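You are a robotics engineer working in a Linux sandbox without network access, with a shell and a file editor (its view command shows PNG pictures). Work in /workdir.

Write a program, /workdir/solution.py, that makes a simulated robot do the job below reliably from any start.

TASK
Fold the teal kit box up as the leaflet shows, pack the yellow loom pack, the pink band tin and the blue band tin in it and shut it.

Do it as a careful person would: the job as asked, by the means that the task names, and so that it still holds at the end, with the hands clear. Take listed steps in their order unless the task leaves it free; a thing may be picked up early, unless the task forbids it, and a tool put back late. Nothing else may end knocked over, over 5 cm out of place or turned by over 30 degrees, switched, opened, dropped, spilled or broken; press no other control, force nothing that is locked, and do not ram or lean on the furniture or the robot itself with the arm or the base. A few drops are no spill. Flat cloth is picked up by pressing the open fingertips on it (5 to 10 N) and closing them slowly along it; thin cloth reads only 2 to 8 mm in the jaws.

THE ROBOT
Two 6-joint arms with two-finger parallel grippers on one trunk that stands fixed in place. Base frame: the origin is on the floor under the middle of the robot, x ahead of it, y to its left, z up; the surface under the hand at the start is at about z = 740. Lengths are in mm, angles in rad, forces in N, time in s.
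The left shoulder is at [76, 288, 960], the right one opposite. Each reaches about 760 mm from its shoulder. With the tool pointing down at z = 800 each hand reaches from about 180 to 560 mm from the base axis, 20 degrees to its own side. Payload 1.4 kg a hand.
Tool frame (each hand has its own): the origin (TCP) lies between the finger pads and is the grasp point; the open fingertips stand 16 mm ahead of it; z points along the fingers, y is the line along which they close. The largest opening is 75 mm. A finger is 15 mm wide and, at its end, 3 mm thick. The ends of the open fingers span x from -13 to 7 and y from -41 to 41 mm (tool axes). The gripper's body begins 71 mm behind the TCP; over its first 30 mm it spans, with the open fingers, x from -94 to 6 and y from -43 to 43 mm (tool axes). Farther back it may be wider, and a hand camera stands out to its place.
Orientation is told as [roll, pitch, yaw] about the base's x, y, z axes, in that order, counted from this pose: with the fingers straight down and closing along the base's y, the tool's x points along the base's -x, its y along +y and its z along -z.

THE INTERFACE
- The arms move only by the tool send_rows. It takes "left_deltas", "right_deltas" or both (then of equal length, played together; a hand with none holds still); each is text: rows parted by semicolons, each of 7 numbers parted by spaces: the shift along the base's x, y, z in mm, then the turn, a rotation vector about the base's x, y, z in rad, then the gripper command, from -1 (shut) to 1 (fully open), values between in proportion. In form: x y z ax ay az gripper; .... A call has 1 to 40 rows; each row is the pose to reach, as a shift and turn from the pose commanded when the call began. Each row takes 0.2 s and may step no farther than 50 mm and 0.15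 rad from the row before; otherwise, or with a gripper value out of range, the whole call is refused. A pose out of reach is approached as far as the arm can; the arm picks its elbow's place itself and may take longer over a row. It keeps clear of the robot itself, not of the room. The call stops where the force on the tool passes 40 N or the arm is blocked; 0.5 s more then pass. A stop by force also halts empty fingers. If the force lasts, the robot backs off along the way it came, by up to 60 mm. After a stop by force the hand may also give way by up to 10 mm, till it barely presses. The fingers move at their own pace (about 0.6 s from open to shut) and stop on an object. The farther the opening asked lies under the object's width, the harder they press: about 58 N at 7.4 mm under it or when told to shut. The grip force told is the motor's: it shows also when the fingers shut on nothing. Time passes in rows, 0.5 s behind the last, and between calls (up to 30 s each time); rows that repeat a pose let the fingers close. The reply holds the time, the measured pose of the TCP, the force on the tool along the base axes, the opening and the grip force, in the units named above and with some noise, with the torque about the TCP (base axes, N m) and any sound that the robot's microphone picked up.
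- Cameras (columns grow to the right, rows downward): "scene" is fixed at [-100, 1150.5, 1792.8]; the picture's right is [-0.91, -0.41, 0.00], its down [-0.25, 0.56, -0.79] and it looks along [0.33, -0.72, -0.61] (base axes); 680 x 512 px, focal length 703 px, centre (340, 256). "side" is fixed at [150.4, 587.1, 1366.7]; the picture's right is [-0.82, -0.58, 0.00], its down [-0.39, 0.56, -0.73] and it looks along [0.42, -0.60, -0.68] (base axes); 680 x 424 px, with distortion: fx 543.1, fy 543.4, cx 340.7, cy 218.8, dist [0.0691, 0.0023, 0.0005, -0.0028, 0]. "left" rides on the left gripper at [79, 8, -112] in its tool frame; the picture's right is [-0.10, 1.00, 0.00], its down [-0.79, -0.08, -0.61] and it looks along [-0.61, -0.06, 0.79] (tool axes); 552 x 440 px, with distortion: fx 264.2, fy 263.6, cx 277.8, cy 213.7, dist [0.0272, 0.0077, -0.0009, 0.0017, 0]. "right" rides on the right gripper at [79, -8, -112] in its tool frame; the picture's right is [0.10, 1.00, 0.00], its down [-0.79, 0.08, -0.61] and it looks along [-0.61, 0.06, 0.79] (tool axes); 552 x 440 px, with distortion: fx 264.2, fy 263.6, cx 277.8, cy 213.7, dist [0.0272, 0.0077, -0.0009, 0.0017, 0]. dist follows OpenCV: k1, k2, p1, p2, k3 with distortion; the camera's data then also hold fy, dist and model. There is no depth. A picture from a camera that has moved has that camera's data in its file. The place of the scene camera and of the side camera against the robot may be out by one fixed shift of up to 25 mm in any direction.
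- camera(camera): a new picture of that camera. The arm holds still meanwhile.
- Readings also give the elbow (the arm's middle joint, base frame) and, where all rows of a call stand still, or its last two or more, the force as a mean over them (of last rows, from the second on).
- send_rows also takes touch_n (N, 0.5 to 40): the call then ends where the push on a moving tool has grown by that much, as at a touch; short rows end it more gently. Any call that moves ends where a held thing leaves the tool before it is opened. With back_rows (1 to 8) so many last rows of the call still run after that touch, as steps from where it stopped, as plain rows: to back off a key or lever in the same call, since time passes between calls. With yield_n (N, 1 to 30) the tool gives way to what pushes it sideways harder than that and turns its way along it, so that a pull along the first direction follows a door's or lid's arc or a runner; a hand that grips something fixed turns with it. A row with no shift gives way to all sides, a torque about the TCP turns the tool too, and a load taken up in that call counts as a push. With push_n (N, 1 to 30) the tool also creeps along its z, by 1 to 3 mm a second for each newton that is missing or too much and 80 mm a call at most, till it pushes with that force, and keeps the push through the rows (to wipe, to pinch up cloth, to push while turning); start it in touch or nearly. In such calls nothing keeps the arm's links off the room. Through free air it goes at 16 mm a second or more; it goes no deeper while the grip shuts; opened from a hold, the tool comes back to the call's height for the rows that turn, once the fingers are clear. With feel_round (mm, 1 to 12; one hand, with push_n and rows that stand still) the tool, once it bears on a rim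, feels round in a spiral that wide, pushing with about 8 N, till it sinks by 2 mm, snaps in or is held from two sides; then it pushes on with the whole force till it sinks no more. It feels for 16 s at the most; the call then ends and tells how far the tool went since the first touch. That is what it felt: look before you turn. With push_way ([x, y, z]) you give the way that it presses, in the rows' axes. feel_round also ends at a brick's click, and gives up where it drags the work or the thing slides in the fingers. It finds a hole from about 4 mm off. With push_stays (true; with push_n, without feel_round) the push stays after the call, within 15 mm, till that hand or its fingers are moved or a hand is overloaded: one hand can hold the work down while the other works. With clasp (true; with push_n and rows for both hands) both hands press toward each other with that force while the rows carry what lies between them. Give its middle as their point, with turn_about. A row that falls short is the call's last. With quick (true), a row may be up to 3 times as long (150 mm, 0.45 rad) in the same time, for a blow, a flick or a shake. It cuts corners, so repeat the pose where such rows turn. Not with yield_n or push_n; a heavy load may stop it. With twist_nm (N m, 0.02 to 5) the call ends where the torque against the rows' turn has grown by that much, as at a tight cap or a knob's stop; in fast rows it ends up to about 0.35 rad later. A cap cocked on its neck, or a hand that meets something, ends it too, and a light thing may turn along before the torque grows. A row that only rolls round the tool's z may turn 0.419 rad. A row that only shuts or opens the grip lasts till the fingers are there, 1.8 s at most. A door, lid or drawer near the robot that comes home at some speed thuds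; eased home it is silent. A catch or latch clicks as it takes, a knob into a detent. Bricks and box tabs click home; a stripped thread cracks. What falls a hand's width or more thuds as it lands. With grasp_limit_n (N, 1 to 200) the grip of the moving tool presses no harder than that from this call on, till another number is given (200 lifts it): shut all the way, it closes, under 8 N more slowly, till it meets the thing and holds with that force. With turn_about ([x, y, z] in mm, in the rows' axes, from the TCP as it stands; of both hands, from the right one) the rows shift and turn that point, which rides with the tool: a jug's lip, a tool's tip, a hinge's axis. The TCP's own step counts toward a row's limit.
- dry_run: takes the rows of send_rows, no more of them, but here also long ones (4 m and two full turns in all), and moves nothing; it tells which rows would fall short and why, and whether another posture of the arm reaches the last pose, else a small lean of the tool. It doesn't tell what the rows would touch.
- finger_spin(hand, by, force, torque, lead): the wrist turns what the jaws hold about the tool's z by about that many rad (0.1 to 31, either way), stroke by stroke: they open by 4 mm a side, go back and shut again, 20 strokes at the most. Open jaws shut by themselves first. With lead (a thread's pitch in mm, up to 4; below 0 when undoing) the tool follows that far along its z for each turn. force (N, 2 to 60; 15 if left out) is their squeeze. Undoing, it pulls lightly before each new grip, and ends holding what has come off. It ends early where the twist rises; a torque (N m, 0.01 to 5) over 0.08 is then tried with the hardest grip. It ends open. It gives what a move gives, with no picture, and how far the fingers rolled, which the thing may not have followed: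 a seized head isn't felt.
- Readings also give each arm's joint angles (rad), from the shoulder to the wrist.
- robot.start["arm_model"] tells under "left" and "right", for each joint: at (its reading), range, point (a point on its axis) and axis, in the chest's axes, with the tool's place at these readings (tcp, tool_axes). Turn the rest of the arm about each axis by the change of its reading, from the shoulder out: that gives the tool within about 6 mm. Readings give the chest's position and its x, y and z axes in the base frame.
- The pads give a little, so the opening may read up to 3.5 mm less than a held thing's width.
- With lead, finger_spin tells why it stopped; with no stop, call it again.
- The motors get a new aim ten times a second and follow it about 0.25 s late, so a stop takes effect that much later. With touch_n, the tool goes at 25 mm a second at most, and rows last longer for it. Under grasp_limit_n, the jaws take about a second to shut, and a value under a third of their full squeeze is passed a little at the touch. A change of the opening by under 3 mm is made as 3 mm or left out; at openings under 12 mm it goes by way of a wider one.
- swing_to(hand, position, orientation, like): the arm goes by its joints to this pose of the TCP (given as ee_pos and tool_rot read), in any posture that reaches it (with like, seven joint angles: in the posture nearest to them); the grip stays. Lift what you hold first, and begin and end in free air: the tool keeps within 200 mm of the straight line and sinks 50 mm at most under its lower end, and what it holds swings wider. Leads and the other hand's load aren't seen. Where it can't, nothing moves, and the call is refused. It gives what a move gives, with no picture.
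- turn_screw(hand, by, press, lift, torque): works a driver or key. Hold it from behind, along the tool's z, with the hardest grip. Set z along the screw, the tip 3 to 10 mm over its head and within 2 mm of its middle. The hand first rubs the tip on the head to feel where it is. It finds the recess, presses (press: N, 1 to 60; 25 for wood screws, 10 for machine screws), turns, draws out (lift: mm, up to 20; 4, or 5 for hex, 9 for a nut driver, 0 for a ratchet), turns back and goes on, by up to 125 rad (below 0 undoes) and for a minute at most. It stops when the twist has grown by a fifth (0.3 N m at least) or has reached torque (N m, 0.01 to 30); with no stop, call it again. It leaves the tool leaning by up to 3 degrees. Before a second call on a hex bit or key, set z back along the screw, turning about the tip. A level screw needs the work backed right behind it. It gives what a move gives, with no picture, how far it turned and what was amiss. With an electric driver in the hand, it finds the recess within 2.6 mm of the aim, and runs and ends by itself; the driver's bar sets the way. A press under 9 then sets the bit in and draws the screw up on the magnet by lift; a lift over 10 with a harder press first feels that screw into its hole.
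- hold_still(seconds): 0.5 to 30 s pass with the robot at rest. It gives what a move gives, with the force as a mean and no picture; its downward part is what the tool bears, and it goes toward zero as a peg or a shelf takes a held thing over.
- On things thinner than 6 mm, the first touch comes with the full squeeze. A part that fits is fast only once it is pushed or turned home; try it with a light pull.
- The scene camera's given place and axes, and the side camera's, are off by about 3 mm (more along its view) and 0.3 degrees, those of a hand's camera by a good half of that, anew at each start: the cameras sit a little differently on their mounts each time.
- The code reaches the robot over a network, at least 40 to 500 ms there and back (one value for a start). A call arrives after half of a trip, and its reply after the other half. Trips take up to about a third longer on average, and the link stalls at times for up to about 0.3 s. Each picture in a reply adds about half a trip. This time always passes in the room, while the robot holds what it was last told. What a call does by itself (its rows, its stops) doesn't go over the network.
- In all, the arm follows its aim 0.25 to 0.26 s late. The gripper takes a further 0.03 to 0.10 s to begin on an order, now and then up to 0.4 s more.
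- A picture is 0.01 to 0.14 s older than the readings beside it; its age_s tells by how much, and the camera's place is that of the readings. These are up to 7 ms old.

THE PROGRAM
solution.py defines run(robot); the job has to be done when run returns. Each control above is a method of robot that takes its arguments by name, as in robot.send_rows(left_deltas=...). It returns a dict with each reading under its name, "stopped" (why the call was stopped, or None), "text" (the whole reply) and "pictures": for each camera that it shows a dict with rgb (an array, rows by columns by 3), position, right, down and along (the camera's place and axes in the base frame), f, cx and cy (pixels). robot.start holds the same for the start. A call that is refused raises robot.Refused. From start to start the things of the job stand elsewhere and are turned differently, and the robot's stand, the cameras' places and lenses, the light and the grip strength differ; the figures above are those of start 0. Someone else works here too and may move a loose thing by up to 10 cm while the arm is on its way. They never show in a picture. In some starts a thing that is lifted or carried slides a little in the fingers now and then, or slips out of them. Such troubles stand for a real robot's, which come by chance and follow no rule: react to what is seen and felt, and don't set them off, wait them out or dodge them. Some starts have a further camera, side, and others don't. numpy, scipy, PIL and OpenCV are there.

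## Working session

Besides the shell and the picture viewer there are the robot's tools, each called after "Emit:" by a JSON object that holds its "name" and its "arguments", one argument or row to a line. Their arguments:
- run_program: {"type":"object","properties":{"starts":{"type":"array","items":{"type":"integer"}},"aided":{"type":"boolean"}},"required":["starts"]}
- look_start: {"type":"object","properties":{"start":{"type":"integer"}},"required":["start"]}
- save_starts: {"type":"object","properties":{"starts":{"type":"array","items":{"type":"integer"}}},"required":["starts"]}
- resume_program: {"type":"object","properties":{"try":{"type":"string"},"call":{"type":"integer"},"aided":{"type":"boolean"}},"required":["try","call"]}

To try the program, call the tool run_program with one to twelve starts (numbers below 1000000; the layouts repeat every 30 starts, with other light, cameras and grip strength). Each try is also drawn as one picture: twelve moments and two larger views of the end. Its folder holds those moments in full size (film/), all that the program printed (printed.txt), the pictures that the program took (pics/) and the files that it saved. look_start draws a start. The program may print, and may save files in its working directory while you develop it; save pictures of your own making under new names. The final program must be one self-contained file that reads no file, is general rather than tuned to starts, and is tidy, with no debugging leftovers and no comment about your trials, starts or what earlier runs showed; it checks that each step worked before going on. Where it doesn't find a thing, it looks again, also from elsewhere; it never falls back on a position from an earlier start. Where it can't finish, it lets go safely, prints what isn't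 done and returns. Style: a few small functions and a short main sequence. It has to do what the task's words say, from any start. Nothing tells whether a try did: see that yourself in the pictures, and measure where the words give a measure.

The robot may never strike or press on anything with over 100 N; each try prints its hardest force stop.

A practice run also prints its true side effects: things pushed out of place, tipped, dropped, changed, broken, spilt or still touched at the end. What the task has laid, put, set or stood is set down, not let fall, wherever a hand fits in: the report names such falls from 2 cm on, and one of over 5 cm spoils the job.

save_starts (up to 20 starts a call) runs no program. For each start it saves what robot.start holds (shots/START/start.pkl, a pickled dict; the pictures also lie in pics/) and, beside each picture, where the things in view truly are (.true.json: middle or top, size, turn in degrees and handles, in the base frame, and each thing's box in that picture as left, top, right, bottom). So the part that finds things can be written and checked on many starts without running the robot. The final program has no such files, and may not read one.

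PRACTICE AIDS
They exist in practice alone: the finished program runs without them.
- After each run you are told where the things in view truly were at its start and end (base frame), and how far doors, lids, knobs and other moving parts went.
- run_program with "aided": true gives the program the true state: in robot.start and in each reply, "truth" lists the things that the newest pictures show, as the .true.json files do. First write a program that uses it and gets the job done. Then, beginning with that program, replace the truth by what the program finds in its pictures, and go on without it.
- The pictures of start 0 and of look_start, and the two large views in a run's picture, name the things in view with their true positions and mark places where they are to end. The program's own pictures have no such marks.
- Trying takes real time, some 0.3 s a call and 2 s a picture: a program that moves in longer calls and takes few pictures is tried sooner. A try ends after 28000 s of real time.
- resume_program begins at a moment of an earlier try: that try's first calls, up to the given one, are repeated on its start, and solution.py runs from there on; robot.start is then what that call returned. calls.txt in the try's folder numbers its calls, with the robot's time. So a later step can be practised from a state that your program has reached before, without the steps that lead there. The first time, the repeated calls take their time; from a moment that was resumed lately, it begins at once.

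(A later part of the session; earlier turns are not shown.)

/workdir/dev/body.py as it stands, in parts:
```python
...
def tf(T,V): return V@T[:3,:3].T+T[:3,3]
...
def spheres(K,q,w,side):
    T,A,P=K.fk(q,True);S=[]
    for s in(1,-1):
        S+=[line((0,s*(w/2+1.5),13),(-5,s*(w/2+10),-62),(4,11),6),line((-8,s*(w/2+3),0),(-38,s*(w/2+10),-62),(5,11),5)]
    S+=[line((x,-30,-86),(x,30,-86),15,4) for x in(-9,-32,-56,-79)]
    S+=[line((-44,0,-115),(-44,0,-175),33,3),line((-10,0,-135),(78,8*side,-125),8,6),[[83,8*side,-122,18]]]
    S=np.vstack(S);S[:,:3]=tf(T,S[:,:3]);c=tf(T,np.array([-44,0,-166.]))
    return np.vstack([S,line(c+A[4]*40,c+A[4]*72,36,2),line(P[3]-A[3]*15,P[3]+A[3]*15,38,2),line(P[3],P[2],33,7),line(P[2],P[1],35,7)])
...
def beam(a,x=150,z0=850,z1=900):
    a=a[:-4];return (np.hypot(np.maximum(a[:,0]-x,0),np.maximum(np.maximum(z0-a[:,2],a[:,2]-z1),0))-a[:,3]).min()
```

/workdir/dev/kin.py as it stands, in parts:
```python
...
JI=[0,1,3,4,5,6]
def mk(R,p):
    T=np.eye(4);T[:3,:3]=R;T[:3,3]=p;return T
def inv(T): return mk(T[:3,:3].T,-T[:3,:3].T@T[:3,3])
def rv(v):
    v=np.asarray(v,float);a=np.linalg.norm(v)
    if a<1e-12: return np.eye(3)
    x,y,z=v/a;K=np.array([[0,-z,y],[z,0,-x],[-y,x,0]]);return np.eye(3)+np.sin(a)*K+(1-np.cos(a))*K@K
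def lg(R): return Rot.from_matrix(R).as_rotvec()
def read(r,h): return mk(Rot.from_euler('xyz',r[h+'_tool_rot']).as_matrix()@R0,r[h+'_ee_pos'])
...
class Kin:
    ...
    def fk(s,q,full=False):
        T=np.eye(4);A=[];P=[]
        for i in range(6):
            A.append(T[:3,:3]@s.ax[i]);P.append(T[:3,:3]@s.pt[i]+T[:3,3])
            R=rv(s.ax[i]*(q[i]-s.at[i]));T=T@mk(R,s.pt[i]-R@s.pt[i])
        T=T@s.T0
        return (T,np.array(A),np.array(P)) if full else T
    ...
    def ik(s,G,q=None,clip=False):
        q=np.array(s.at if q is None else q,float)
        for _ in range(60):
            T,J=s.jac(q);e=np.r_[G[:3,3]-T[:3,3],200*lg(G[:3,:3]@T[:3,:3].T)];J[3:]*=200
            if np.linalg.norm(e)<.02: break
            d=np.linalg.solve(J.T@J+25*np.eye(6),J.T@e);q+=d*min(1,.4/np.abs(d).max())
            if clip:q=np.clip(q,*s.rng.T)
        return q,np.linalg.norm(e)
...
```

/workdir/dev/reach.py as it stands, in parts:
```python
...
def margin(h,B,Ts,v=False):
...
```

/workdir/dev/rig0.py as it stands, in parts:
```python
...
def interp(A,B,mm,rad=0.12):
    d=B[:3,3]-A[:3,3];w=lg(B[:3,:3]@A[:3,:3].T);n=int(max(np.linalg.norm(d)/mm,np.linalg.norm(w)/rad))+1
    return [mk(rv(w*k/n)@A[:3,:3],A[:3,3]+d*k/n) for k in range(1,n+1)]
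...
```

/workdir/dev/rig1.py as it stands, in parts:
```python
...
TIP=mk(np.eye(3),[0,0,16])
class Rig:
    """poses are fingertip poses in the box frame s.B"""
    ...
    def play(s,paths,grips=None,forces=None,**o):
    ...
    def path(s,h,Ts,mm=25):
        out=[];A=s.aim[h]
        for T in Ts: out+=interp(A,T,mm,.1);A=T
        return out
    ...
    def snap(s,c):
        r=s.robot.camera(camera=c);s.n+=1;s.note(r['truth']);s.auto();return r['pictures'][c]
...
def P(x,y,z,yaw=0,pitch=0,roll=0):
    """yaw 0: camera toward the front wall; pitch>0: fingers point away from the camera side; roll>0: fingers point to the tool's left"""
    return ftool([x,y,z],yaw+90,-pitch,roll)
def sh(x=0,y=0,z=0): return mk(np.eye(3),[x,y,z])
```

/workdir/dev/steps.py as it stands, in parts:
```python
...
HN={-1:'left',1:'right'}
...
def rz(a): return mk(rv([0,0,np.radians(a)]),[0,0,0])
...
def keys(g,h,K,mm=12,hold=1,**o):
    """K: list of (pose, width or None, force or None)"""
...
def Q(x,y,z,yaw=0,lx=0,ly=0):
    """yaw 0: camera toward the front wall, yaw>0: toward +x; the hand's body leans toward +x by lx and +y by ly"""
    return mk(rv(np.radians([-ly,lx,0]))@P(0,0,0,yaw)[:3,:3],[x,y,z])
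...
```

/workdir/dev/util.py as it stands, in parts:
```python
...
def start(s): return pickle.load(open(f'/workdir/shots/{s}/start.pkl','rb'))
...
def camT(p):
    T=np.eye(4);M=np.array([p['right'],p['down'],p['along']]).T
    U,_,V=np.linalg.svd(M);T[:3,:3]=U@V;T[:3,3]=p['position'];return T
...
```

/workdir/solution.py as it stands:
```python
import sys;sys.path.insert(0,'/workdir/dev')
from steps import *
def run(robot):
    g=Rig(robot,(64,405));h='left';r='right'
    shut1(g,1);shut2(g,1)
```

```bash
cd /workdir; sed -n '19,30p;49,59p;104,116p;156,161p' dev/steps_old.py | cut -c1-240; for r in 027 029 041; do echo "== $r"; cut -c1-170 runs/${r}_*/printed.txt | head -24; done
```

```text
def drag(g,B):
    D=inv(g.B)@B;g.g={h:-1 for h in H};R=lambda s:(D@lean(s,0,0,0,25,60))[:3,:3]
    at=lambda s,z,M=np.eye(4):mk(R(s),(M@[s*110,0,z+1.5+low(mk(R(s),0)),1])[:3])
    both(g,lambda s:at(s,40),35);both(g,lambda s:at(s,8))
    for h in H: touch(g,h)
    both(g,lambda s:at(s,0),4,0,[0,0,-4])
    e={s:(g.now(HN[s])[:3,3]-at(s,0)[:3,3])*[1,1,0] for s in HN}
    for s in HN: v=at(s,0,D)[:3,3]-at(s,0)[:3,3];g.F[HN[s]]=g.F[HN[s]]+v/np.linalg.norm(v)*1.2
    both(g,lambda s:sh(*e[s])@at(s,0,D),10)
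    for s in HN: g.say(HN[s],'drag')
    both(g,lambda s:sh(0,0,8)@g.now(HN[s]),4,0,[0,0,0]);both(g,lambda s:[sh(0,0,60)@g.aim[HN[s]],D@park(s)],35);g.see('scene')
    g.rebase(B if getattr(type(g.robot),'fake',0) else None)
def back(g,s=-1,pitch=10,top=170,psi=55):
    h=HN[s];R=P(0,0,0,0,pitch,s*3);p=lambda u,z:sh(s*(118.5+u),160,z+6*np.sin(np.radians(pitch)))@R@sh(0,s*37.5)
    z=edge(g,h,p,(s,0))
    g.go(h,*[p(41*np.cos(a)-41,z+41*np.sin(a)) for a in(.5,.8,1.05)],F=[-s,0,0],mm=8);g.see(h)
    g.go(h,p(-5,20),F=[0,0,0],mm=8);G=P(s*77.2,160,12,0,pitch,0);g.go(h,G);g.go(h,g=-1,hold=3);g.say(h,'wing');g.see(h)
    def at(th):
        ps=psi*np.sin(min(th,170)/170*np.pi/2);t=np.radians(th);return sh(0,51+50*np.cos(t),.75+50*np.sin(t))@rx(ps)@sh(0,-101,-.75)@G
    g.go(h,*[at(t) for t in range(15,91,15)],mm=10);g.say(h,'up');g.see('scene')
    g.go(h,*[at(t) for t in np.linspace(105,top,6)],mm=10);g.say(h,'over');g.see('scene',h)
    end=lambda th,ps:sh(0,51+50*np.cos(np.radians(th)),.75+50*np.sin(np.radians(th)))@rx(ps)@sh(0,-101,-.75)@G
    g.go(h,*[end(th,ps) for th,ps in zip(np.linspace(top,92,6),np.linspace(psi,40,6))],mm=10);g.go(h,g=0,hold=2);g.go(h,g.aim[h]@sh(0,0,-60));g.see('scene',h)
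def lift_edge(g,h,name,s,x,y,L,w=55,pitch=8,f=3.2):
    R=P(0,0,0,0,pitch,s*3);z0=low(R);p=lambda u,z,w=w:sh(s*(x+u),y,z+z0)@R@sh(0,s*w/2);F=lambda f,z:[-s*f,0,z]
    arc=lambda z,dz:p(np.sqrt(L*L-dz*dz)-L,z+dz);fake=getattr(type(g.robot),'fake',0)
    keys(g,h,[(p(10,50),w,O)],30,0);a=0;out=[]
    for i in range(5):
        g.play({h:[p(10,12),p(8,4),p(7,0),p(7,-2),p(7,-2)]},forces={h:[F(0,0),F(0,0),F(0,-1),F(0,-1.5)]});z=g.now(h)[2,3]-p(0,0)[2,3]
        g.play({h:[p(4,z),p(0,z),p(0,z),p(0,z),p(0,z),arc(z,8),arc(z,15),arc(z,21)]},forces={h:[F(1,-1),F(2,-1),F(2.5,-1),F(2.5,-1),F(f,-.5),F(f,0)]})
        if a>5 or fake and i: break
        g.snap(h);out.append(g.A.get(name))
        keys(g,h,[(p(10,z+21),None,O)],6,0);g.snap(h);a=g.A.get(name) or 0;out.append(a)
    keys(g,h,[arc(z,27),(arc(z,32),None,F(2,0)),(p(-L+12,z+34),None,O),(p(-L+5,z+30),None,O)],7,0);g.snap(h)
    print(name,round(z,1),out,g.A.get(name))
    return p,z
def stroke(g,h,p,n,f=3.0):
    """land outside the edge, push; returns the felt edge place (u,z)"""
    F=lambda f,z:np.r_[-f*np.array(n,float),z]
    g.play({h:[p(12,12),p(9,4),p(8,0),p(8,-2),p(8,-2)]},forces={h:[F(0,0),F(0,0),F(0,-1),F(0,-1.5)]});z=g.now(h)[2,3]-p(0,0)[2,3]
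    g.play({h:[p(4,z),p(0,z),p(-3,z),p(-3,z),p(-3,z)]},forces={h:[F(1,-1.5),F(2,-1.5),F(f,-1.5)]})
    d=g.now(h)[:3,3]-p(0,0)[:3,3];return d[:2]@n,d[2]
== 027
left back ear 1.6 [0.9, 0.9, 0.5, 0.5, 4.9, 4.9, 32.1, 10.9] 75.7
[101] pinch left aim [-81.   76.   19.6] at [-79.8  73.   21.6] F [ 0.   0.5 -1.1] w 0.9
[102] box [0. 0. 1.] [0. 0. 0.] tilt 0 {'lbe': 89.7, 'llw': 1.3}
[105] box [0. 0. 1.] [0. 0. 0.] tilt 0 {'lbe': 89.8, 'llw': 1.3}
[106] up left aim [-81.   58.   31.3] at [-80.2  56.7  32.3] F [ 0.2  2.3 -3. ] w 0.9
[108] box [1.6 3.2 4. ] [0. 0. 0.] tilt 3 {'lbe': 91.1, 'bw': 37.0, 'llw': 1.3, 'l': -1.8, 'fw': 3.1, 'tf': -0.9}
== 029
[132] box [-2.5  3.7  3. ] [0. 0. 0.] tilt 3 {'lbe': -2.7, 'rlw': 1.6, 'llw': 1.2, 'bw': 45.3}
[134] box [-2.5  3.7  3. ] [0. 0. 0.] tilt 3 {'rlw': 1.6, 'lbe': 14.9, 'bw': 45.3}
[136]  right aim [103.   96.7  20. ] at [99.9 97.  25.4] F [-1.4  1.8 -1.4] w 0.9
[137] box [-7.3 75.7  8. ] [ 0.  0. -1.] tilt 4 {'rbe': -3.8, 'row': 3.0, 'rwt': 1.4, 'rlw': -1.3, 'rfe': 1.1, 'bw': 133.8, 'llw': 1.2, 'l': -1.8}
[138] box [-7.3 10.7  8. ] [ 0.  0. -1.] tilt 4 {'rbe': -3.8, 'row': 3.0, 'rwt': 1.4, 'rlw': -1.3, 'rfe': 1.1, 'bw': 133.8, 'llw': 1.2, 'l': -1.8}
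[140] box [-0.2 10.5  1. ] [0. 0. 2.] tilt 0 {'rbe': 1.6, 'row': -1.0, 'rwt': 1.3, 'llw': 1.4, 'rlw': 1.8, 'bw': 135.0, 'l': -1.3, 'rfe': 1.1}
[142] box [-0.5 12.5  1. ] [0. 0. 2.] tilt 0 {'llw': 1.4, 'lbe': -2.3, 'rlw': 1.5, 'rwt': 1.3, 'bw': 139.9, 'l': -1.3, 'rbe': -2.6, 'rfe': 1.1}
[143]  left aim [-50.  19.   5.] at [-52.3  16.4   4.5] F [ 1.   0.3 -4.4]
[145] box [ 19.  -47.6   1. ] [ 0.  0. 37.] tilt 0 {'bw': 90.7, 'rfe': 1.1, 'rwt': 1.3, 'lbe': 12.0, 'l': -0.9, 'rlw': 1.4, 'llw': 1.4}
[148] box [ 20.  -47.4   1. ] [ 0.  0. 37.] tilt 0 {'rfe': 1.1, 'rwt': 1.2, 'bw': 80.2, 'l': -1.0, 'llw': 1.4, 'rlw': 1.4, 'lbe': 12.0, 'tf': -0.9}
[151] box [ 20.  -47.4   1. ] [ 0.  0. 37.] tilt 0 {'rfe': 1.1, 'rwt': 1.2, 'rlw': 1.4, 'llw': 1.4, 'fw': 24.4, 'bw': 80.2, 'tf': -0.9, 'l': -1.0}
== 041
[147] hold right aim [155.    0.    5.7] at [161.6 -11.5  -3.8] F [ -1.2   1.3 -18.5]
[148] box [-0.5 12.5  1. ] [0. 0. 2.] tilt 0 {'llw': 1.4, 'lbe': -4.5, 'bw': 141.2, 'l': -1.3, 'rfe': 1.1, 'rbe': -4.2, 'rlw': 1.5}
[149]  left aim [-50.  20.  24.] at [-50.2  25.8  33.6] F [ 1.8  0.6 -6.6]
[150] box [-0.5 12.5  1. ] [0. 0. 2.] tilt 0 {'llw': 1.4, 'lbe': -9.6, 'bw': 145.8, 'l': -1.3, 'rfe': 1.1, 'rlw': 1.5, 'rbe': -8.8}
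[151]  left aim [-50.  16.  18.] at [-50.9  23.2  29.6] F [  2.5   0.6 -10. ]
[152] box [-0.5 12.5  1. ] [0. 0. 2.] tilt 0 {'lbe': -19.9, 'llw': 1.4, 'bw': 150.5, 'rfe': 1.1, 'l': -1.3, 'rlw': 1.5, 'rbe': -18.3}
[153]  left aim [-50.  13.  14.] at [-53.   31.3  21.8] F [ 0.7 -2.6 -9.7]
[154] box [-0.5 12.5  1. ] [0. 0. 2.] tilt 0 {'lbe': -28.5, 'llw': 1.4, 'bw': 152.8, 'rlw': 1.5, 'rfe': 1.1, 'lwt': 1.3, 'l': -1.3}
[155]  left aim [-50.  12.  12.] at [-54.   31.5  18. ] F [  0.5  -3.3 -13.4]
[156] box [-0.5 12.5  1. ] [0. 0. 2.] tilt 0 {'lbe': -40.0, 'bw': 156.6, 'llw': 1.4, 'rlw': 1.5, 'rfe': 1.1, 'lwt': 1.3, 'rbe': -36.6}
[157]  left aim [-50.  11.  10.] at [-56.1  30.8  11.4] F [  0.1  -4.1 -16.6]
[158] box [-0.5 12.5  1. ] [0. 0. 2.] tilt 0 {'lbe': -62.0, 'bw': 163.3, 'llw': 1.4, 'rlw': 1.5, 'rfe': 1.1, 'lwt': 1.3, 'l': -1.3}
[161] box [-0.5 12.5  1. ] [0. 0. 2.] tilt 0 {'lbe': -29.0, 'llw': 1.4, 'rfe': 1.1, 'bw': 120.8, 'lwt': 1.3, 'l': -1.3, 'rbe': -36.6}
[164] box [-0.5 12.5  1. ] [0. 0. 2.] tilt 0 {'rfe': 1.1, 'llw': 1.5, 'rbe': -36.6, 'rlw': 1.5, 'liw': 1.3, 'lbe': -29.0, 'lwt': 1.3}
```

```bash
cd /workdir; for r in 031 032 033 034 035 036 037 038 039 040; do echo "== $r $(tail -n +4 runs/${r}_*/solution.py | tr '\n' ' ' | sed 's/fake=getattr[^)]*)[^)]*)//' | cut -c1-150)"; grep "box" runs/${r}_*/printed.txt | tail -2 | cut -c1-200; done
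```

```text
== 031     g=Rig(robot,(30,148));h='left';r='right';     keys(g,r,[(g.aim[r],None,[0,0,-18])])     front(g)     if not fake: g.rebase()     ear(g,-1,-1);ear(
[157] box [ 0. 30.  1.] [  0.   0. -17.] tilt 0 {'fw': 15.4, 'rbe': 0.9, 'rwt': 1.1, 'rfe': 1.3, 'bw': 67.8, 'rlw': 1.4, 'l': -1.7}
[160] box [ 0. 30.  1.] [  0.   0. -17.] tilt 0 {'rbe': 0.9, 'rwt': 1.1, 'rfe': 1.3, 'bw': 67.8, 'fw': 24.4, 'rlw': 1.4, 'l': -1.7}
== 032     g=Rig(robot,(30,148));h='left';r='right';     keys(g,r,[(g.aim[r],None,[0,0,-18])])     front(g)     if not fake: g.rebase()     ear(g,-1,-1);ear(
[179] box [0. 0. 1.] [0. 0. 0.] tilt 0 {'lbe': 155.1, 'rbe': 0.9, 'rwt': 1.3, 'bw': 64.4, 'lfe': 80.9, 'rfe': -1.3, 'llw': 1.5}
[181] box [0. 0. 1.] [0. 0. 0.] tilt 0 {'rbe': 0.9, 'rwt': 1.3, 'rfe': -1.3, 'lbe': 81.1, 'bw': 64.4, 'llw': 1.5}
== 033     g=Rig(robot,(32,181));h='left';r='right';     keys(g,h,[P(-200,10,90,-20,25,-10)],30,0)     flap(g,-1);roll(g,-1) 
[220] box [0. 0. 1.] [0. 0. 0.] tilt 0 {'lfe': 80.1, 'lbe': 81.1, 'rbe': 0.9, 'rwt': 1.3, 'lwt': 1.3, 'rfe': -1.3, 'liw': 1.1, 'bw': 64.4}
[223] box [0. 0. 1.] [0. 0. 0.] tilt 0 {'rbe': 0.9, 'rwt': 1.3, 'rfe': -1.3, 'lfe': 74.8, 'bw': 64.4, 'lbe': 81.1, 'rlw': 1.4, 'llw': 1.4, 'fw': 65.5}
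== 034     g=Rig(robot,(32,181));h='left';r='right';     keys(g,h,[P(-200,10,90,-20,25,-10)],30,0)     flap(g,-1);roll(g,-1) 
[215] box [1.  0.1 1. ] [0. 0. 0.] tilt 0 {'lfe': 93.9, 'low': 6.2, 'lbe': 81.1, 'rbe': 0.9, 'lwt': 21.5, 'rwt': 1.3, 'liw': -1.3, 'rfe': -1.3, 'bw': 64.4}
[218] box [1.  0.1 1. ] [0. 0. 0.] tilt 0 {'rbe': 0.9, 'rwt': 1.3, 'rfe': -1.3, 'lfe': 80.9, 'bw': 64.4, 'lbe': 81.1, 'rlw': 1.4, 'llw': 1.4, 'fw': 69.0}
== 035     g=Rig(robot,(34,200));h='left';r='right';     roll(g,-1) 
[218] box [1.  0.1 1. ] [0. 0. 0.] tilt 0 {'lfe': 92.6, 'low': 7.9, 'lbe': 81.1, 'rbe': 0.9, 'lwt': 21.9, 'rwt': 1.3, 'rfe': -1.3, 'bw': 64.4}
[221] box [1.  0.1 1. ] [0. 0. 0.] tilt 0 {'rbe': 0.9, 'rwt': 1.3, 'rfe': -1.3, 'lfe': 80.9, 'bw': 64.4, 'lbe': 81.1, 'llw': 1.4, 'rlw': 1.4, 'low': 7.9}
== 036     g=Rig(robot,(34,200));h='left';r='right';     roll(g,-1) 
[221] box [1.  0.1 1. ] [0. 0. 0.] tilt 0 {'liw': 7.9, 'lfe': 98.5, 'low': 5.0, 'lbe': 98.2, 'rbe': 0.9, 'lwt': 158.3, 'rwt': 1.3, 'rfe': -1.3, 'bw': 64.4}
[224] box [1.  0.1 1. ] [0. 0. 0.] tilt 0 {'rbe': 0.9, 'rwt': 1.3, 'liw': 1.5, 'rfe': -1.3, 'lfe': 80.9, 'bw': 64.4, 'lbe': 81.1, 'lwt': 90.1, 'low': 18.5}
== 037     g=Rig(robot,(34,200));h='left';r='right';     raise_side(g,-1);roll(g,-1) 
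[204] box [0.9 1.1 1. ] [0. 0. 0.] tilt 0 {'liw': 3.8, 'lwt': 31.9, 'rbe': 0.9, 'rwt': 1.3, 'low': 23.4, 'lfe': 80.8, 'rfe': -1.3, 'bw': 64.4, 'lbe': 81.1}
== 038     g=Rig(robot,(34,200));h='left';r='right';     raise_side(g,-1);roll(g,-1) 
[226] box [-0.2  3.   1. ] [ 0.  0. -1.] tilt 0 {'lwt': 77.3, 'row': 0.6, 'low': 131.2, 'liw': 13.3, 'rbe': 0.9, 'rwt': 1.2, 'lfe': 162.5, 'lbe': 161.8, 'rfe': -1.3, 'fw': 61.2}
[229] box [-1.3  3.9  1. ] [ 0.  0. -2.] tilt 0 {'row': 0.6, 'liw': 23.7, 'rbe': 0.9, 'rwt': 1.2, 'lwt': 41.1, 'rfe': -1.3, 'lfe': 89.7, 'low': 71.8, 'bw': 50.8, 'lbe': 89.4}
== 039     g=Rig(robot,(34,200));h='left';r='right';     curl(g,-1);roll(g,-1) 
[222] box [9.9 1.7 1. ] [ 0.  0. -1.] tilt 0 {'liw': 109.2, 'lwt': -0.6, 'low': 78.6, 'lfe': 131.2, 'row': 0.8, 'rbe': 0.9, 'lbe': 127.5, 'rwt': 1.2, 'bw': 68.6, 'rfe': -1.3, 'fw': 71.7}
[225] box [ 3.8  3.3 30. ] [ 0.  0. -1.] tilt 13 {'liw': 108.7, 'lwt': 1.2, 'low': 64.8, 'lfe': 101.0, 'row': 2.5, 'lbe': 100.1, 'rbe': 1.3, 'rwt': 11.2, 'bw': 63.3, 'rfe': -1.3}
== 040     g=Rig(robot,(34,200));h='left';r='right';     curl(g,-1);roll(g,-1) 
[217] box [1.  0.1 1. ] [0. 0. 0.] tilt 0 {'lwt': 9.2, 'liw': 122.3, 'low': 90.5, 'row': 0.6, 'lfe': 90.2, 'rbe': 0.9, 'lbe': 90.2, 'rwt': 1.3, 'rfe': -1.3, 'bw': 64.9}
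[220] box [1.  0.1 1. ] [0. 0. 0.] tilt 0 {'row': 0.6, 'rbe': 0.9, 'liw': 66.3, 'rwt': 1.2, 'lwt': 32.2, 'rfe': -1.3, 'lfe': 80.9, 'bw': 64.9, 'low': 53.5, 'lbe': 81.1}
```

```bash
cd /workdir; cat > solution.py <<'EOF'
import sys;sys.path.insert(0,'/workdir/dev')
from steps import *
import body,pickle
def run(robot):
    g=Rig(robot);rng=np.random.default_rng(int(abs(g.B[1,3])));D=[]
    W=lambda T:inv(g.B)@T
    rest={s:W(sh(300,-s*400,930)@rz(-90)@P(0,0,0,0,15,0)) for s in HN}
    g.play({HN[s]:g.path(HN[s],[rest[s]],40) for s in HN})
    for s in HN:
        h=HN[s];K=g.K[h];n=0;q=g.q(h)
        def ok(T,q):
            for X in interp(g.aim[h],T,40,.25):
                q,e=K.ik(g.B@X@inv(TIP),q);S=body.spheres(K,q,30,-s)
                if e>1 or K.margin(q).min()<.09 or body.beam(S)<45 or (S[:-4,2]-S[:-4,3]).min()<785 or (body.tf(inv(g.B),S[:,:3])[:,1]+S[:,3]).max()>215: return None
            return q
        for _ in range(4000):
            T=Q(s*rng.uniform(-40,170),rng.uniform(-60,90),rng.uniform(55,140),s*rng.uniform(-100,110),s*rng.uniform(-25,50),rng.uniform(-40,15))
            C=T@inv(TIP);c=C[:3,3]+C[:3,:3]@[79,0,-112];a=C[:3,:3]@[-.61,0,.79]
            if a[2]>-.4: continue
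            p=c-a*c[2]/a[2]
            if abs(p[0])>130 or not -70<p[1]<170: continue
            if np.linalg.norm(lg(T[:3,:3]@g.aim[h][:3,:3].T))>1.3: continue
            q2=ok(T,q)
            if q2 is None: continue
            q=q2;keys(g,h,[(T,0)],45,2);r=g.r;sg=g.sg[h].copy();p=g.snap(h);n+=1
            D.append(dict(h=h,pic=p,j=np.array(r[h+'_joint angles']),T=read(r,h),cmd=g.cmd[h],sg=sg,B=g.B,F=r.get(h+'_mean force'),M=r[h+'_ft_torque']))
            if n>=36: break
        keys(g,h,[sh(0,0,50)@g.aim[h],rest[s]],45)
    pickle.dump(dict(D=D,model=robot.start['arm_model'],tb=g.tb),open('cal.pkl','wb'));print(len(D))
EOF
for s in 19 3 8; do python3 dev/fake.py $s | tail -4; done
```

```text
72
ok 147 calls 213 s
72
ok 147 calls 190 s
72
ok 147 calls 195 s
```

Emit:
{"name": "run_program", "arguments": {
  "starts": [19,3,8],
  "aided": true
}}

```text
start 19: the program ran to its end; ended at 216 s after 147 calls; force stops 0; side effects: none; picture: runs/069_start19/film.png
truly, at the start (base frame, mm): teal kit box middle [334.0, 22.0, 741.0], turned -115.0 degrees; yellow loom pack middle [396.0, -427.0, 758.0], turned 152.0 degrees; teal kit box inside top [338.0, 20.0, 742.0], turned -115.0 degrees; pink band tin middle [467.0, -295.0, 757.0], turned 152.0 degrees; blue band tin middle [431.0, -361.0, 757.0], turned 152.0 degrees; teal kit box front wall middle [266.0, 53.0, 741.0], turned to 0.0 degrees (shut 90.0, open 0.0); teal kit box right front ear middle [223.0, -43.0, 741.0], turned to -0.0 degrees (shut 90.0, open 0.0); teal kit box right outer wall middle [288.0, -79.0, 741.0], turned to -0.0 degrees (shut 90.0, open 0.0); teal kit box right wall top middle [277.0, -104.0, 741.0], turned to -0.0 degrees (shut 90.0, open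 0.0); teal kit box right inner wall middle [265.0, -128.0, 741.0], turned to -0.0 degrees (shut 90.0, open 0.0); teal kit box right back ear middle [358.0, -105.0, 741.0], turned to 0.0 degrees (shut 90.0, open 0.0); teal kit box back wall middle [403.0, -10.0, 741.0], turned to -0.0 degrees (shut 90.0, open 0.0); teal kit box left front ear middle [311.0, 149.0, 741.0], turned to -0.0 degrees (shut 90.0, open 0.0); teal kit box left outer wall middle [381.0, 123.0, 741.0], turned to -0.0 degrees (shut 90.0, open 0.0); party goods board middle [431.0, -361.0, 744.0], turned 152.0 degrees; teal kit box left wall top middle [392.0, 148.0, 741.0], turned to -0.0 degrees (shut 90.0, open 0.0)
truly, at the end (base frame, mm): teal kit box middle [334.0, 22.0, 741.0], turned -115.0 degrees; yellow loom pack middle [396.0, -427.0, 758.0], turned 152.0 degrees; teal kit box inside top [338.0, 20.0, 742.0], turned -115.0 degrees; pink band tin middle [467.0, -295.0, 757.0], turned 152.0 degrees; blue band tin middle [431.0, -361.0, 757.0], turned 152.0 degrees; party goods board middle [431.0, -361.0, 744.0], turned 152.0 degrees; teal kit box right inner wall middle [265.0, -128.0, 741.0], turned to -0.0 degrees (shut 90.0, open 0.0); teal kit box left front ear middle [311.0, 149.0, 741.0], turned to -0.0 degrees (shut 90.0, open 0.0); teal kit box left inner wall middle [403.0, 172.0, 741.0], turned to -0.0 degrees (shut 90.0, open 0.0); teal kit box right wall top middle [277.0, -104.0, 741.0], turned to -0.0 degrees (shut 90.0, open 0.0); teal kit box left wall top middle [392.0, 148.0, 741.0], turned to -0.0 degrees (shut 90.0, open 0.0); teal kit box right back ear middle [358.0, -105.0, 741.0], turned to 0.0 degrees (shut 90.0, open 0.0); teal kit box right lid wing middle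 [433.0, -129.0, 741.0], turned to 0.0 degrees (shut 90.0, open 0.0); yellow tie-dyed t-shirt middle [556.0, 571.0, 774.0], its own corners (two of the hem, then the upper outer ends) [[636.0, 579.0, 742.0], [564.0, 568.0, 741.0], [507.0, 669.0, 741.0], [611.0, 495.0, 741.0]], the middle of its top edge [468.0, 595.0, 748.0], 20% lying open; teal kit box left outer wall middle [381.0, 123.0, 741.0], turned to -0.0 degrees (shut 90.0, open 0.0); teal kit box right outer wall middle [288.0, -79.0, 741.0], turned to -0.0 degrees (shut 90.0, open 0.0)
truly, parts that move: teal kit box front wall turns from 90 (shut) to 0 (open) degrees: 0 at the start, 0 to 0 on the way, 0 at the end; teal kit box right front ear turns from 90 (shut) to 0 (open) degrees: -0 at the start, -0 to -0 on the way, -0 at the end; teal kit box right outer wall turns from 90 (shut) to 0 (open) degrees: -0 at the start, -0 to -0 on the way, -0 at the end; teal kit box right wall top turns from 90 (shut) to 0 (open) degrees: -0 at the start, -0 to -0 on the way, -0 at the end; teal kit box right inner wall turns from 90 (shut) to 0 (open) degrees: -0 at the start, -0 to -0 on the way, -0 at the end; teal kit box right back ear turns from 90 (shut) to 0 (open) degrees: 0 at the start, 0 to 0 on the way, 0 at the end; teal kit box back wall turns from 90 (shut) to 0 (open) degrees: -0 at the start, -0 to -0 on the way, -0 at the end; teal kit box left front ear turns from 90 (shut) to 0 (open) degrees: -0 at the start, -0 to -0 on the way, -0 at the end
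72

start 3: the program ran to its end; ended at 207 s after 147 calls; force stops 0; side effects: none; picture: runs/069_start3/film.png
truly, at the start (base frame, mm): teal kit box middle [405.0, -4.0, 741.0], turned -71.0 degrees; yellow loom pack middle [502.0, -392.0, 758.0], turned -152.0 degrees; teal kit box inside top [409.0, -3.0, 742.0], turned -71.0 degrees; pink band tin middle [431.0, -260.0, 757.0], turned -152.0 degrees; blue band tin middle [466.0, -326.0, 757.0], turned -152.0 degrees; teal kit box left front ear middle [300.0, 72.0, 741.0], turned to -0.0 degrees (shut 90.0, open 0.0); teal kit box front wall middle [333.0, -28.0, 741.0], turned to 0.0 degrees (shut 90.0, open 0.0); party goods board middle [466.0, -326.0, 744.0], turned -152.0 degrees; teal kit box left outer wall middle [369.0, 101.0, 741.0], turned to -0.0 degrees (shut 90.0, open 0.0); teal kit box left wall top middle [360.0, 127.0, 741.0], turned to -0.0 degrees (shut 90.0, open 0.0); teal kit box left inner wall middle [352.0, 152.0, 741.0], turned to -0.0 degrees (shut 90.0, open 0.0); teal kit box right inner wall middle [458.0, -160.0, 741.0], turned to -0.0 degrees (shut 90.0, open 0.0); teal kit box right front ear middle [368.0, -127.0, 741.0], turned to -0.0 degrees (shut 90.0, open 0.0); teal kit box left back ear middle [441.0, 120.0, 741.0], turned to 0.0 degrees (shut 90.0, open 0.0); teal kit box right wall top middle [449.0, -135.0, 741.0], turned to -0.0 degrees (shut 90.0, open 0.0); teal kit box back wall middle [477.0, 21.0, 741.0], turned to -0.0 degrees (shut 90.0, open 0.0)
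truly, at the end (base frame, mm): teal kit box middle [405.0, -4.0, 741.0], turned -71.0 degrees; yellow loom pack middle [502.0, -392.0, 758.0], turned -152.0 degrees; teal kit box inside top [409.0, -3.0, 742.0], turned -71.0 degrees; pink band tin middle [431.0, -260.0, 757.0], turned -152.0 degrees; blue band tin middle [466.0, -326.0, 757.0], turned -152.0 degrees; party goods board middle [466.0, -326.0, 744.0], turned -152.0 degrees; teal kit box left inner wall middle [352.0, 152.0, 741.0], turned to -0.0 degrees (shut 90.0, open 0.0); teal kit box right front ear middle [368.0, -127.0, 741.0], turned to -0.0 degrees (shut 90.0, open 0.0); teal kit box left wall top middle [360.0, 127.0, 741.0], turned to -0.0 degrees (shut 90.0, open 0.0); teal kit box right inner wall middle [458.0, -160.0, 741.0], turned to -0.0 degrees (shut 90.0, open 0.0); teal kit box right wall top middle [449.0, -135.0, 741.0], turned to -0.0 degrees (shut 90.0, open 0.0); teal kit box left outer wall middle [369.0, 101.0, 741.0], turned to -0.0 degrees (shut 90.0, open 0.0); teal kit box left back ear middle [441.0, 120.0, 741.0], turned to 0.0 degrees (shut 90.0, open 0.0); teal kit box right outer wall middle [440.0, -109.0, 741.0], turned to -0.0 degrees (shut 90.0, open 0.0); teal kit box left front ear middle [300.0, 72.0, 741.0], turned to -0.0 degrees (shut 90.0, open 0.0); yellow tie-dyed t-shirt middle [606.0, 571.0, 774.0], its own corners (two of the hem, then the upper outer ends) [[686.0, 579.0, 742.0], [614.0, 568.0, 741.0], [557.0, 669.0, 741.0], [661.0, 495.0, 741.0]], the middle of its top edge [518.0, 595.0, 748.0], 20% lying open
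truly, parts that move: teal kit box left front ear turns from 90 (shut) to 0 (open) degrees: -0 at the start, -0 to -0 on the way, -0 at the end; teal kit box front wall turns from 90 (shut) to 0 (open) degrees: 0 at the start, 0 to 0 on the way, 0 at the end; teal kit box left outer wall turns from 90 (shut) to 0 (open) degrees: -0 at the start, -0 to -0 on the way, -0 at the end; teal kit box left wall top turns from 90 (shut) to 0 (open) degrees: -0 at the start, -0 to -0 on the way, -0 at the end; teal kit box left inner wall turns from 90 (shut) to 0 (open) degrees: -0 at the start, -0 to -0 on the way, -0 at the end; teal kit box right inner wall turns from 90 (shut) to 0 (open) degrees: -0 at the start, -0 to -0 on the way, -0 at the end; teal kit box right front ear turns from 90 (shut) to 0 (open) degrees: -0 at the start, -0 to -0 on the way, -0 at the end; teal kit box left back ear turns from 90 (shut) to 0 (open) degrees: 0 at the start, 0 to 0 on the way, 0 at the end
72

start 8: the program ran to its end; ended at 226 s after 147 calls; force stops 0; side effects: none; picture: runs/069_start8/film.png
truly, at the start (base frame, mm): teal kit box middle [395.0, 168.0, 741.0], turned -71.0 degrees; yellow loom pack middle [550.0, -297.0, 758.0], turned -121.0 degrees; teal kit box inside top [398.0, 169.0, 742.0], turned -71.0 degrees; pink band tin middle [421.0, -220.0, 757.0], turned -121.0 degrees; blue band tin middle [486.0, -258.0, 757.0], turned -121.0 degrees; teal kit box front wall middle [323.0, 144.0, 741.0], turned to 0.0 degrees (shut 90.0, open 0.0); teal kit box right front ear middle [358.0, 44.0, 741.0], turned to -0.0 degrees (shut 90.0, open 0.0); teal kit box right outer wall middle [430.0, 63.0, 741.0], turned to -0.0 degrees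 (shut 90.0, open 0.0); teal kit box right wall top middle [439.0, 37.0, 741.0], turned to -0.0 degrees (shut 90.0, open 0.0); teal kit box right inner wall middle [447.0, 12.0, 741.0], turned to -0.0 degrees (shut 90.0, open 0.0); teal kit box left front ear middle [291.0, 244.0, 741.0], turned to -0.0 degrees (shut 90.0, open 0.0); teal kit box back wall middle [467.0, 192.0, 741.0], turned to -0.0 degrees (shut 90.0, open 0.0); teal kit box right back ear middle [499.0, 92.0, 741.0], turned to 0.0 degrees (shut 90.0, open 0.0); teal kit box left outer wall middle [359.0, 273.0, 741.0], turned to -0.0 degrees (shut 90.0, open 0.0); teal kit box left wall top middle [351.0, 299.0, 741.0], turned to -0.0 degrees (shut 90.0, open 0.0); teal kit box left back ear middle [432.0, 291.0, 741.0], turned to 0.0 degrees (shut 90.0, open 0.0)
truly, at the end (base frame, mm): teal kit box middle [395.0, 168.0, 741.0], turned -71.0 degrees; yellow loom pack middle [550.0, -297.0, 758.0], turned -121.0 degrees; teal kit box inside top [398.0, 169.0, 742.0], turned -71.0 degrees; pink band tin middle [421.0, -220.0, 757.0], turned -121.0 degrees; blue band tin middle [486.0, -258.0, 757.0], turned -121.0 degrees; teal kit box left inner wall middle [342.0, 324.0, 741.0], turned to -0.0 degrees (shut 90.0, open 0.0); teal kit box left wall top middle [351.0, 299.0, 741.0], turned to -0.0 degrees (shut 90.0, open 0.0); teal kit box left outer wall middle [359.0, 273.0, 741.0], turned to -0.0 degrees (shut 90.0, open 0.0); teal kit box left front ear middle [291.0, 244.0, 741.0], turned to -0.0 degrees (shut 90.0, open 0.0); teal kit box left back ear middle [432.0, 291.0, 741.0], turned to 0.0 degrees (shut 90.0, open 0.0); party goods board middle [486.0, -258.0, 744.0], turned -121.0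 degrees; teal kit box left lid wing middle [509.0, 307.0, 741.0], turned to 0.0 degrees (shut 90.0, open 0.0); teal kit box front wall middle [323.0, 144.0, 741.0], turned to 0.0 degrees (shut 90.0, open 0.0); teal kit box back wall middle [467.0, 192.0, 741.0], turned to -0.0 degrees (shut 90.0, open 0.0); teal kit box lid middle [538.0, 216.0, 741.0], turned to -0.0 degrees (shut 90.0, open 0.0); teal kit box tuck flap middle [606.0, 238.0, 741.0], turned to -0.0 degrees (shut 90.0, open 0.0)
truly, parts that move: teal kit box front wall turns from 90 (shut) to 0 (open) degrees: 0 at the start, 0 to 0 on the way, 0 at the end; teal kit box right front ear turns from 90 (shut) to 0 (open) degrees: -0 at the start, -0 to -0 on the way, -0 at the end; teal kit box right outer wall turns from 90 (shut) to 0 (open) degrees: -0 at the start, -0 to -0 on the way, -0 at the end; teal kit box right wall top turns from 90 (shut) to 0 (open) degrees: -0 at the start, -0 to -0 on the way, -0 at the end; teal kit box right inner wall turns from 90 (shut) to 0 (open) degrees: -0 at the start, -0 to -0 on the way, -0 at the end; teal kit box left front ear turns from 90 (shut) to 0 (open) degrees: -0 at the start, -0 to -0 on the way, -0 at the end; teal kit box back wall turns from 90 (shut) to 0 (open) degrees: -0 at the start, -0 to -0 on the way, -0 at the end; teal kit box right back ear turns from 90 (shut) to 0 (open) degrees: 0 at the start, 0 to 0 on the way, 0 at the end
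72
```

```bash
cd /workdir; cat > dev/calfit.py <<'EOF'
import sys;sys.path.insert(0,'/workdir/dev')
from rig1 import *
out={}
for st in (19,3,8):
    C=pickle.load(open(f'/workdir/runs/069_start{st}/cal.pkl','rb'))
    for h in H:
        K=Kin(C['model'][h]);D=[d for d in C['D'] if d['h']==h];dq=np.zeros(6);obs=[]
        for rep in range(2):
          obs=[]
          for d in D:
            Bz=d['B']@sh(0,0,.8);q=K.ik(d['T'],d['j'][JI])[0];M=inv(d['T'])@camT(d['pic'])
            T,n,e=(flat.fit_multi if rep==0 and len(obs)<4 else flat.fit)(d['pic'],inv(Bz)@K.fk(q+dq)@M)
            if n>100:
                obs.append(dict(q=q,j=d['j'][JI],G=Bz@T@inv(M),n=n,e=e,qc=K.ik(d['cmd'],q)[0],sg=d['sg'],M=M,B=d['B'],T=d['T']))
                if rep==0:
                    res=lambda x:np.r_[np.concatenate([np.r_[(A:=K.fk(o['q']+x))[:3,3]-o['G'][:3,3],200*lg(A[:3,:3]@o['G'][:3,:3].T)] for o in obs]),x*20]
                    dq=least_squares(res,dq,loss='cauchy',f_scale=4).x
                    if len(obs)>=8: break
        out[st,h]=(K,obs)
        X=np.array([K.ik(o['G'],o['q'])[0]-o['q'] for o in obs]);print(st,h,len(obs),'med',np.degrees(np.median(X,0)),'sd',np.degrees(1.48*np.median(abs(X-np.median(X,0)),0)).round(2), 'q-j',np.degrees(np.std([o['q']-o['j'] for o in obs],0)).round(2))
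pickle.dump(out,open('/workdir/dev/calobs.pkl','wb'))
EOF
time python3 dev/calfit.py; python3 -c "
import matplotlib" 
```

```text
19 left 36 med [ 3.  -2.9  3.3 -5.1  4.3  0.8] sd [0.5 1.  2.  1.7 0.4 0.3] q-j [0.  0.1 0.1 0.1 0.1 0.1]
19 right 34 med [-1.4  4.  -5.4  7.2  1.6 -0.7] sd [0.7 0.8 2.1 1.4 0.3 0.8] q-j [0.  0.1 0.1 0.1 0.1 0.1]
3 left 36 med [ 0.6  0.2 -0.5  1.1  3.   4.3] sd [0.2 0.3 0.2 0.4 0.2 0.3] q-j [0.  0.1 0.1 0.1 0.1 0. ]
3 right 36 med [-1.5  1.  -0.9  2.1 -1.   1.5] sd [0.5 0.6 1.8 1.3 0.4 0.5] q-j [0.  0.1 0.1 0.1 0.  0. ]
8 left 36 med [ 0.1 -2.3  2.  -1.1  0.5  1.2] sd [0.8 0.5 0.6 0.7 0.3 0.7] q-j [0.  0.1 0.1 0.1 0.1 0.1]
8 right 36 med [-0.3  2.7 -3.8  4.1  2.1 -4.8] sd [0.3 0.7 1.7 1.3 0.4 0.4] q-j [0.  0.1 0.2 0.1 0.1 0.1]
real	0m18.899s
user	0m16.895s
sys	0m0.497s
Traceback (most recent call last):
  File "<string>", line 2, in <module>
    import matplotlib
ModuleNotFoundError: No module named 'matplotlib'
```

```bash
cd /workdir; cat > dev/calmod.py <<'EOF'
import sys;sys.path.insert(0,'/workdir/dev')
from rig1 import *
np.set_printoptions(precision=2)
out=pickle.load(open('/workdir/dev/calobs.pkl','rb'))
def tau(K,q):
    T,A,P=K.fk(q,True);ms=[(1,1.4,(P[1]+P[2])/2),(2,1.0,(P[2]+P[3])/2),(3,.45,(P[3]+P[4])/2),(4,.35,T[:3,3]+T[:3,:3]@[-44,0,-166]),(5,.7,T[:3,3]+T[:3,:3]@[-40,0,-110])]
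    return np.array([sum(A[i]@np.cross(c-P[i],[0,0,-9.81e-3*m]) for k,m,c in ms if k>=i) for i in range(6)])
for key,(K,obs) in out.items():
    for o in obs: o['tau']=tau(K,o['q'])
def fit(K,obs,use):
    names=dict(off=(6,.05),base=(6,np.r_[[.01]*3,[8]*3]),cam=(6,np.r_[[.004]*3,[2]*3]),sag=(6,.02),lash=(6,.02),hys=(6,.02),sc=(6,.03),pt=(18,4.),ax=(18,.01))
    idx={};n=0;sg=[]
    for k in use: idx[k]=slice(n,n+names[k][0]);n+=names[k][0];sg+=list(np.ones(names[k][0])*names[k][1])
    sg=np.array(sg);import copy
    def err(x):
        g=lambda k:x[idx[k]] if k in idx else np.zeros(names[k][0]);E=[];K2=copy.copy(K);K2.pt=K.pt+g('pt').reshape(6,3);K2.ax=K.ax+g('ax').reshape(6,3);K2.ax/=np.linalg.norm(K2.ax,axis=1)[:,None]
        Bs=sh(350,0,740)@mk(rv(g('base')[:3]),g('base')[3:])@sh(-350,0,-740);Cm=mk(rv(g('cam')[:3]),g('cam')[3:])
        for o in obs:
            A=Bs@K2.fk(o['q']+g('off')+g('sag')*o['tau']+g('lash')*np.tanh(o['tau']/.1)+g('hys')*o['sg']+g('sc')*(o['q']-K.at))@o['M']@Cm@inv(o['M'])@TIP;G=o['G']@TIP
            E.append(np.r_[A[:3,3]-G[:3,3],100*lg(A[:3,:3]@G[:3,:3].T)])
        return np.array(E)
    x=least_squares(lambda x:np.r_[err(x*sg).ravel(),x],np.zeros(n),loss='soft_l1',f_scale=1.5,max_nfev=12).x*sg
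    e=err(x);return {k:x[v] for k,v in idx.items()},np.linalg.norm(e[:,:3],axis=1),e
if __name__=='__main__':
  for use in ('off','off base cam','off base cam sag','off base cam sag lash','off base cam sag hys','off base cam sag sc'):
    print(use,*['%.1f/%.1f'%(np.median(e:=fit(K,obs,use.split())[1]),np.percentile(e,90)) for K,obs in out.values()],flush=True)
EOF
time python3 dev/calmod.py
```

```text
off 3.4/5.5 5.5/7.5 1.7/3.3 3.3/6.0 3.2/5.6 3.5/5.0
off base cam 1.2/2.3 1.2/2.2 1.2/1.8 1.3/3.2 1.0/1.7 1.1/2.2
off base cam sag 0.9/1.8 1.0/2.2 1.1/1.6 1.2/2.8 0.9/1.7 1.1/2.2
off base cam sag lash 0.9/1.7 1.1/2.0 1.1/1.5 1.2/2.4 0.8/1.6 1.0/2.2
off base cam sag hys 0.8/1.3 0.8/1.8 0.8/1.5 1.1/1.9 0.7/1.6 0.9/1.7
off base cam sag sc 0.8/1.6 1.0/2.0 1.0/1.7 1.3/2.7 0.8/1.7 1.1/1.5
real	1m2.016s
user	1m1.762s
sys	0m0.055s
```

```bash
cd /workdir; cat > /tmp/a.py <<'EOF'
import sys;sys.path.insert(0,'/workdir/dev')
from calmod import *
for k,(K,obs) in out.items():
    p,e,E=fit(K,obs,'off base cam sag hys'.split());d=np.degrees
    print(k,'off',d(p['off']),'base',d(p['base'][:3]),p['base'][3:],'cam',d(p['cam'][:3]),p['cam'][3:]);print('      sag',d(p['sag']),'hys',d(p['hys']),'rot rms',d(E[:,3:].std(0)/100))
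print('tau',np.mean([o['tau'] for o in obs],0),np.std([o['tau'] for o in obs],0))
print('tracking: (qc-q)*KP = a + b*sg + c*tau')
for k,(K,obs) in out.items():
    s=''
    for i in range(6):
        y=np.array([(o['qc']-o['q'])[i]*KP[i] for o in obs]);A=np.array([[1,o['sg'][i],o['tau'][i],o['sg'][i]*abs(o['tau'][i])] for o in obs]);A=A[:,:3]
        x=np.linalg.solve(A.T@A+np.diag([1e-3,1e-3,.05]),A.T@y);s+=' | %5.2f %4.2f %5.2f ±%.2f'%(*x,(y-A@x).std())
    print(k[0],k[1][0],s)
S=__import__('util').start(19);print(S['arm_model']['left']['point'],S['arm_model']['left']['axis'],S['arm_model']['left']['tcp'])
EOF
python3 /tmp/a.py
```

```text
(19, 'left') off [ 1.47 -1.28  0.68 -4.16  3.7  -1.14] base [ 0.16 -0.93  0.26] [-9.81 -4.13  2.94] cam [-0.23 -0.03 -0.05] [ 1.04  0.27 -1.81]
      sag [-0.    0.12 -0.03  0.53  0.82  0.01] hys [-0.12 -0.    0.03 -0.05 -0.03 -0.03] rot rms [0.19 0.15 0.14]
(19, 'right') off [-0.1  -0.26 -0.43  5.06  0.92  0.68] base [-0.5  -0.17  0.19] [19.52  3.54 -4.3 ] cam [-0.17 -0.06 -0.03] [-0.37 -0.12 -0.48]
      sag [-0.    0.04  0.15  0.78  0.72 -0.03] hys [-0.15 -0.02 -0.01  0.01 -0.    0.04] rot rms [0.42 0.36 0.15]
(3, 'left') off [ 0.29  0.19 -0.28  0.76  2.31  4.1 ] base [ 0.24 -0.63 -0.1 ] [ 4.55 -1.21  2.21] cam [-0.18  0.04  0.01] [ 0.06 -1.07 -1.57]
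      sag [0.   0.05 0.04 0.32 0.47 0.06] hys [-0.13 -0.04  0.01 -0.   -0.02 -0.06] rot rms [0.16 0.18 0.17]
(3, 'right') off [-0.53  0.04 -0.2   2.06 -1.72  2.8 ] base [-0.55 -0.85  0.37] [11.33 -6.18 -0.9 ] cam [-0.14  0.15  0.08] [ 1.68 -0.65  0.47]
      sag [-0.    0.03  0.09  0.44  1.09 -0.07] hys [-0.15 -0.01 -0.02  0.01 -0.02  0.03] rot rms [0.22 0.23 0.16]
(8, 'left') off [-0.18  0.15  0.32 -1.5   0.35  0.92] base [ 0.24 -0.96  0.07] [-1.46 -0.79  3.28] cam [-0.28 -0.08 -0.07] [-0.02  0.71 -5.21]
      sag [-0.    0.05  0.    0.56  0.47  0.01] hys [-0.13 -0.02 -0.   -0.01 -0.02 -0.03] rot rms [0.16 0.12 0.08]
(8, 'right') off [ 0.83  0.49 -0.29  3.6   1.67 -3.17] base [-0.29 -0.92  0.31] [15.35 -0.06 -1.52] cam [-0.09  0.03  0.01] [-0.09 -1.65 -0.66]
      sag [ 0.    0.05 -0.2   0.64  0.27  0.01] hys [-0.12 -0.01  0.   -0.01 -0.08 -0.04] rot rms [0.33 0.17 0.09]
tau [ 0.   11.79  5.24  0.44 -0.06  0.01] [0.   1.   0.18 0.22 0.11 0.01]
tracking: (qc-q)*KP = a + b*sg + c*tau
19 l  | -0.09 0.20  0.00 ±0.18 | -0.40 0.40  0.05 ±0.36 |  0.36 0.41 -0.13 ±0.63 | -0.00 0.05 -0.01 ±0.05 | -0.01 0.04 -0.01 ±0.02 | -0.02 0.03  0.00 ±0.02
19 r  | -0.08 0.14  0.00 ±0.19 |  0.05 0.46  0.01 ±0.33 |  2.83 0.34 -0.67 ±0.54 |  0.01 0.06  0.03 ±0.06 | -0.00 0.04  0.01 ±0.02 | -0.01 0.04 -0.02 ±0.03
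3 l  |  0.05 0.19  0.00 ±0.18 | -0.05 0.51  0.02 ±0.30 | -1.21 0.50  0.18 ±0.37 |  0.01 0.05  0.04 ±0.05 |  0.01 0.05 -0.05 ±0.02 |  0.01 0.04  0.01 ±0.03
3 r  | -0.11 0.12  0.00 ±0.17 | -0.20 0.46  0.02 ±0.30 |  0.41 0.24 -0.12 ±0.55 |  0.03 0.02 -0.06 ±0.05 | -0.01 0.05 -0.01 ±0.02 | -0.02 0.04 -0.00 ±0.03
8 l  | -0.11 0.20  0.00 ±0.22 |  0.50 0.46 -0.06 ±0.48 |  0.61 0.32 -0.15 ±0.46 | -0.02 0.05  0.04 ±0.04 | -0.00 0.04 -0.01 ±0.02 | -0.00 0.04 -0.00 ±0.03
8 r  | -0.08 0.15  0.00 ±0.17 | -0.64 0.66  0.07 ±0.69 |  1.89 0.55 -0.46 ±1.33 |  0.11 0.05 -0.14 ±0.11 | -0.02 0.05 -0.01 ±0.02 | -0.02 0.04  0.02 ±0.03
[[60.0, 300.0, -40.9], [73.1, 284.9, 0.0], [73.1, 284.9, 0.0], [151.2, 194.9, 235.6], [316.6, 4.5, 232.5], [341.9, -24.5, 158.0], [315.9, 5.8, 123.3]] [[0.0, 0.0, -1.0], [0.7549, 0.6558, 0.0], [0.0, 0.0, 0.0], [0.7549, 0.6558, 0.0], [0.7549, 0.6558, 0.0], [0.6558, -0.7548, -0.0136], [0.004, -0.0146, 0.9999]] [271.4, 7.9, -7.6]
```

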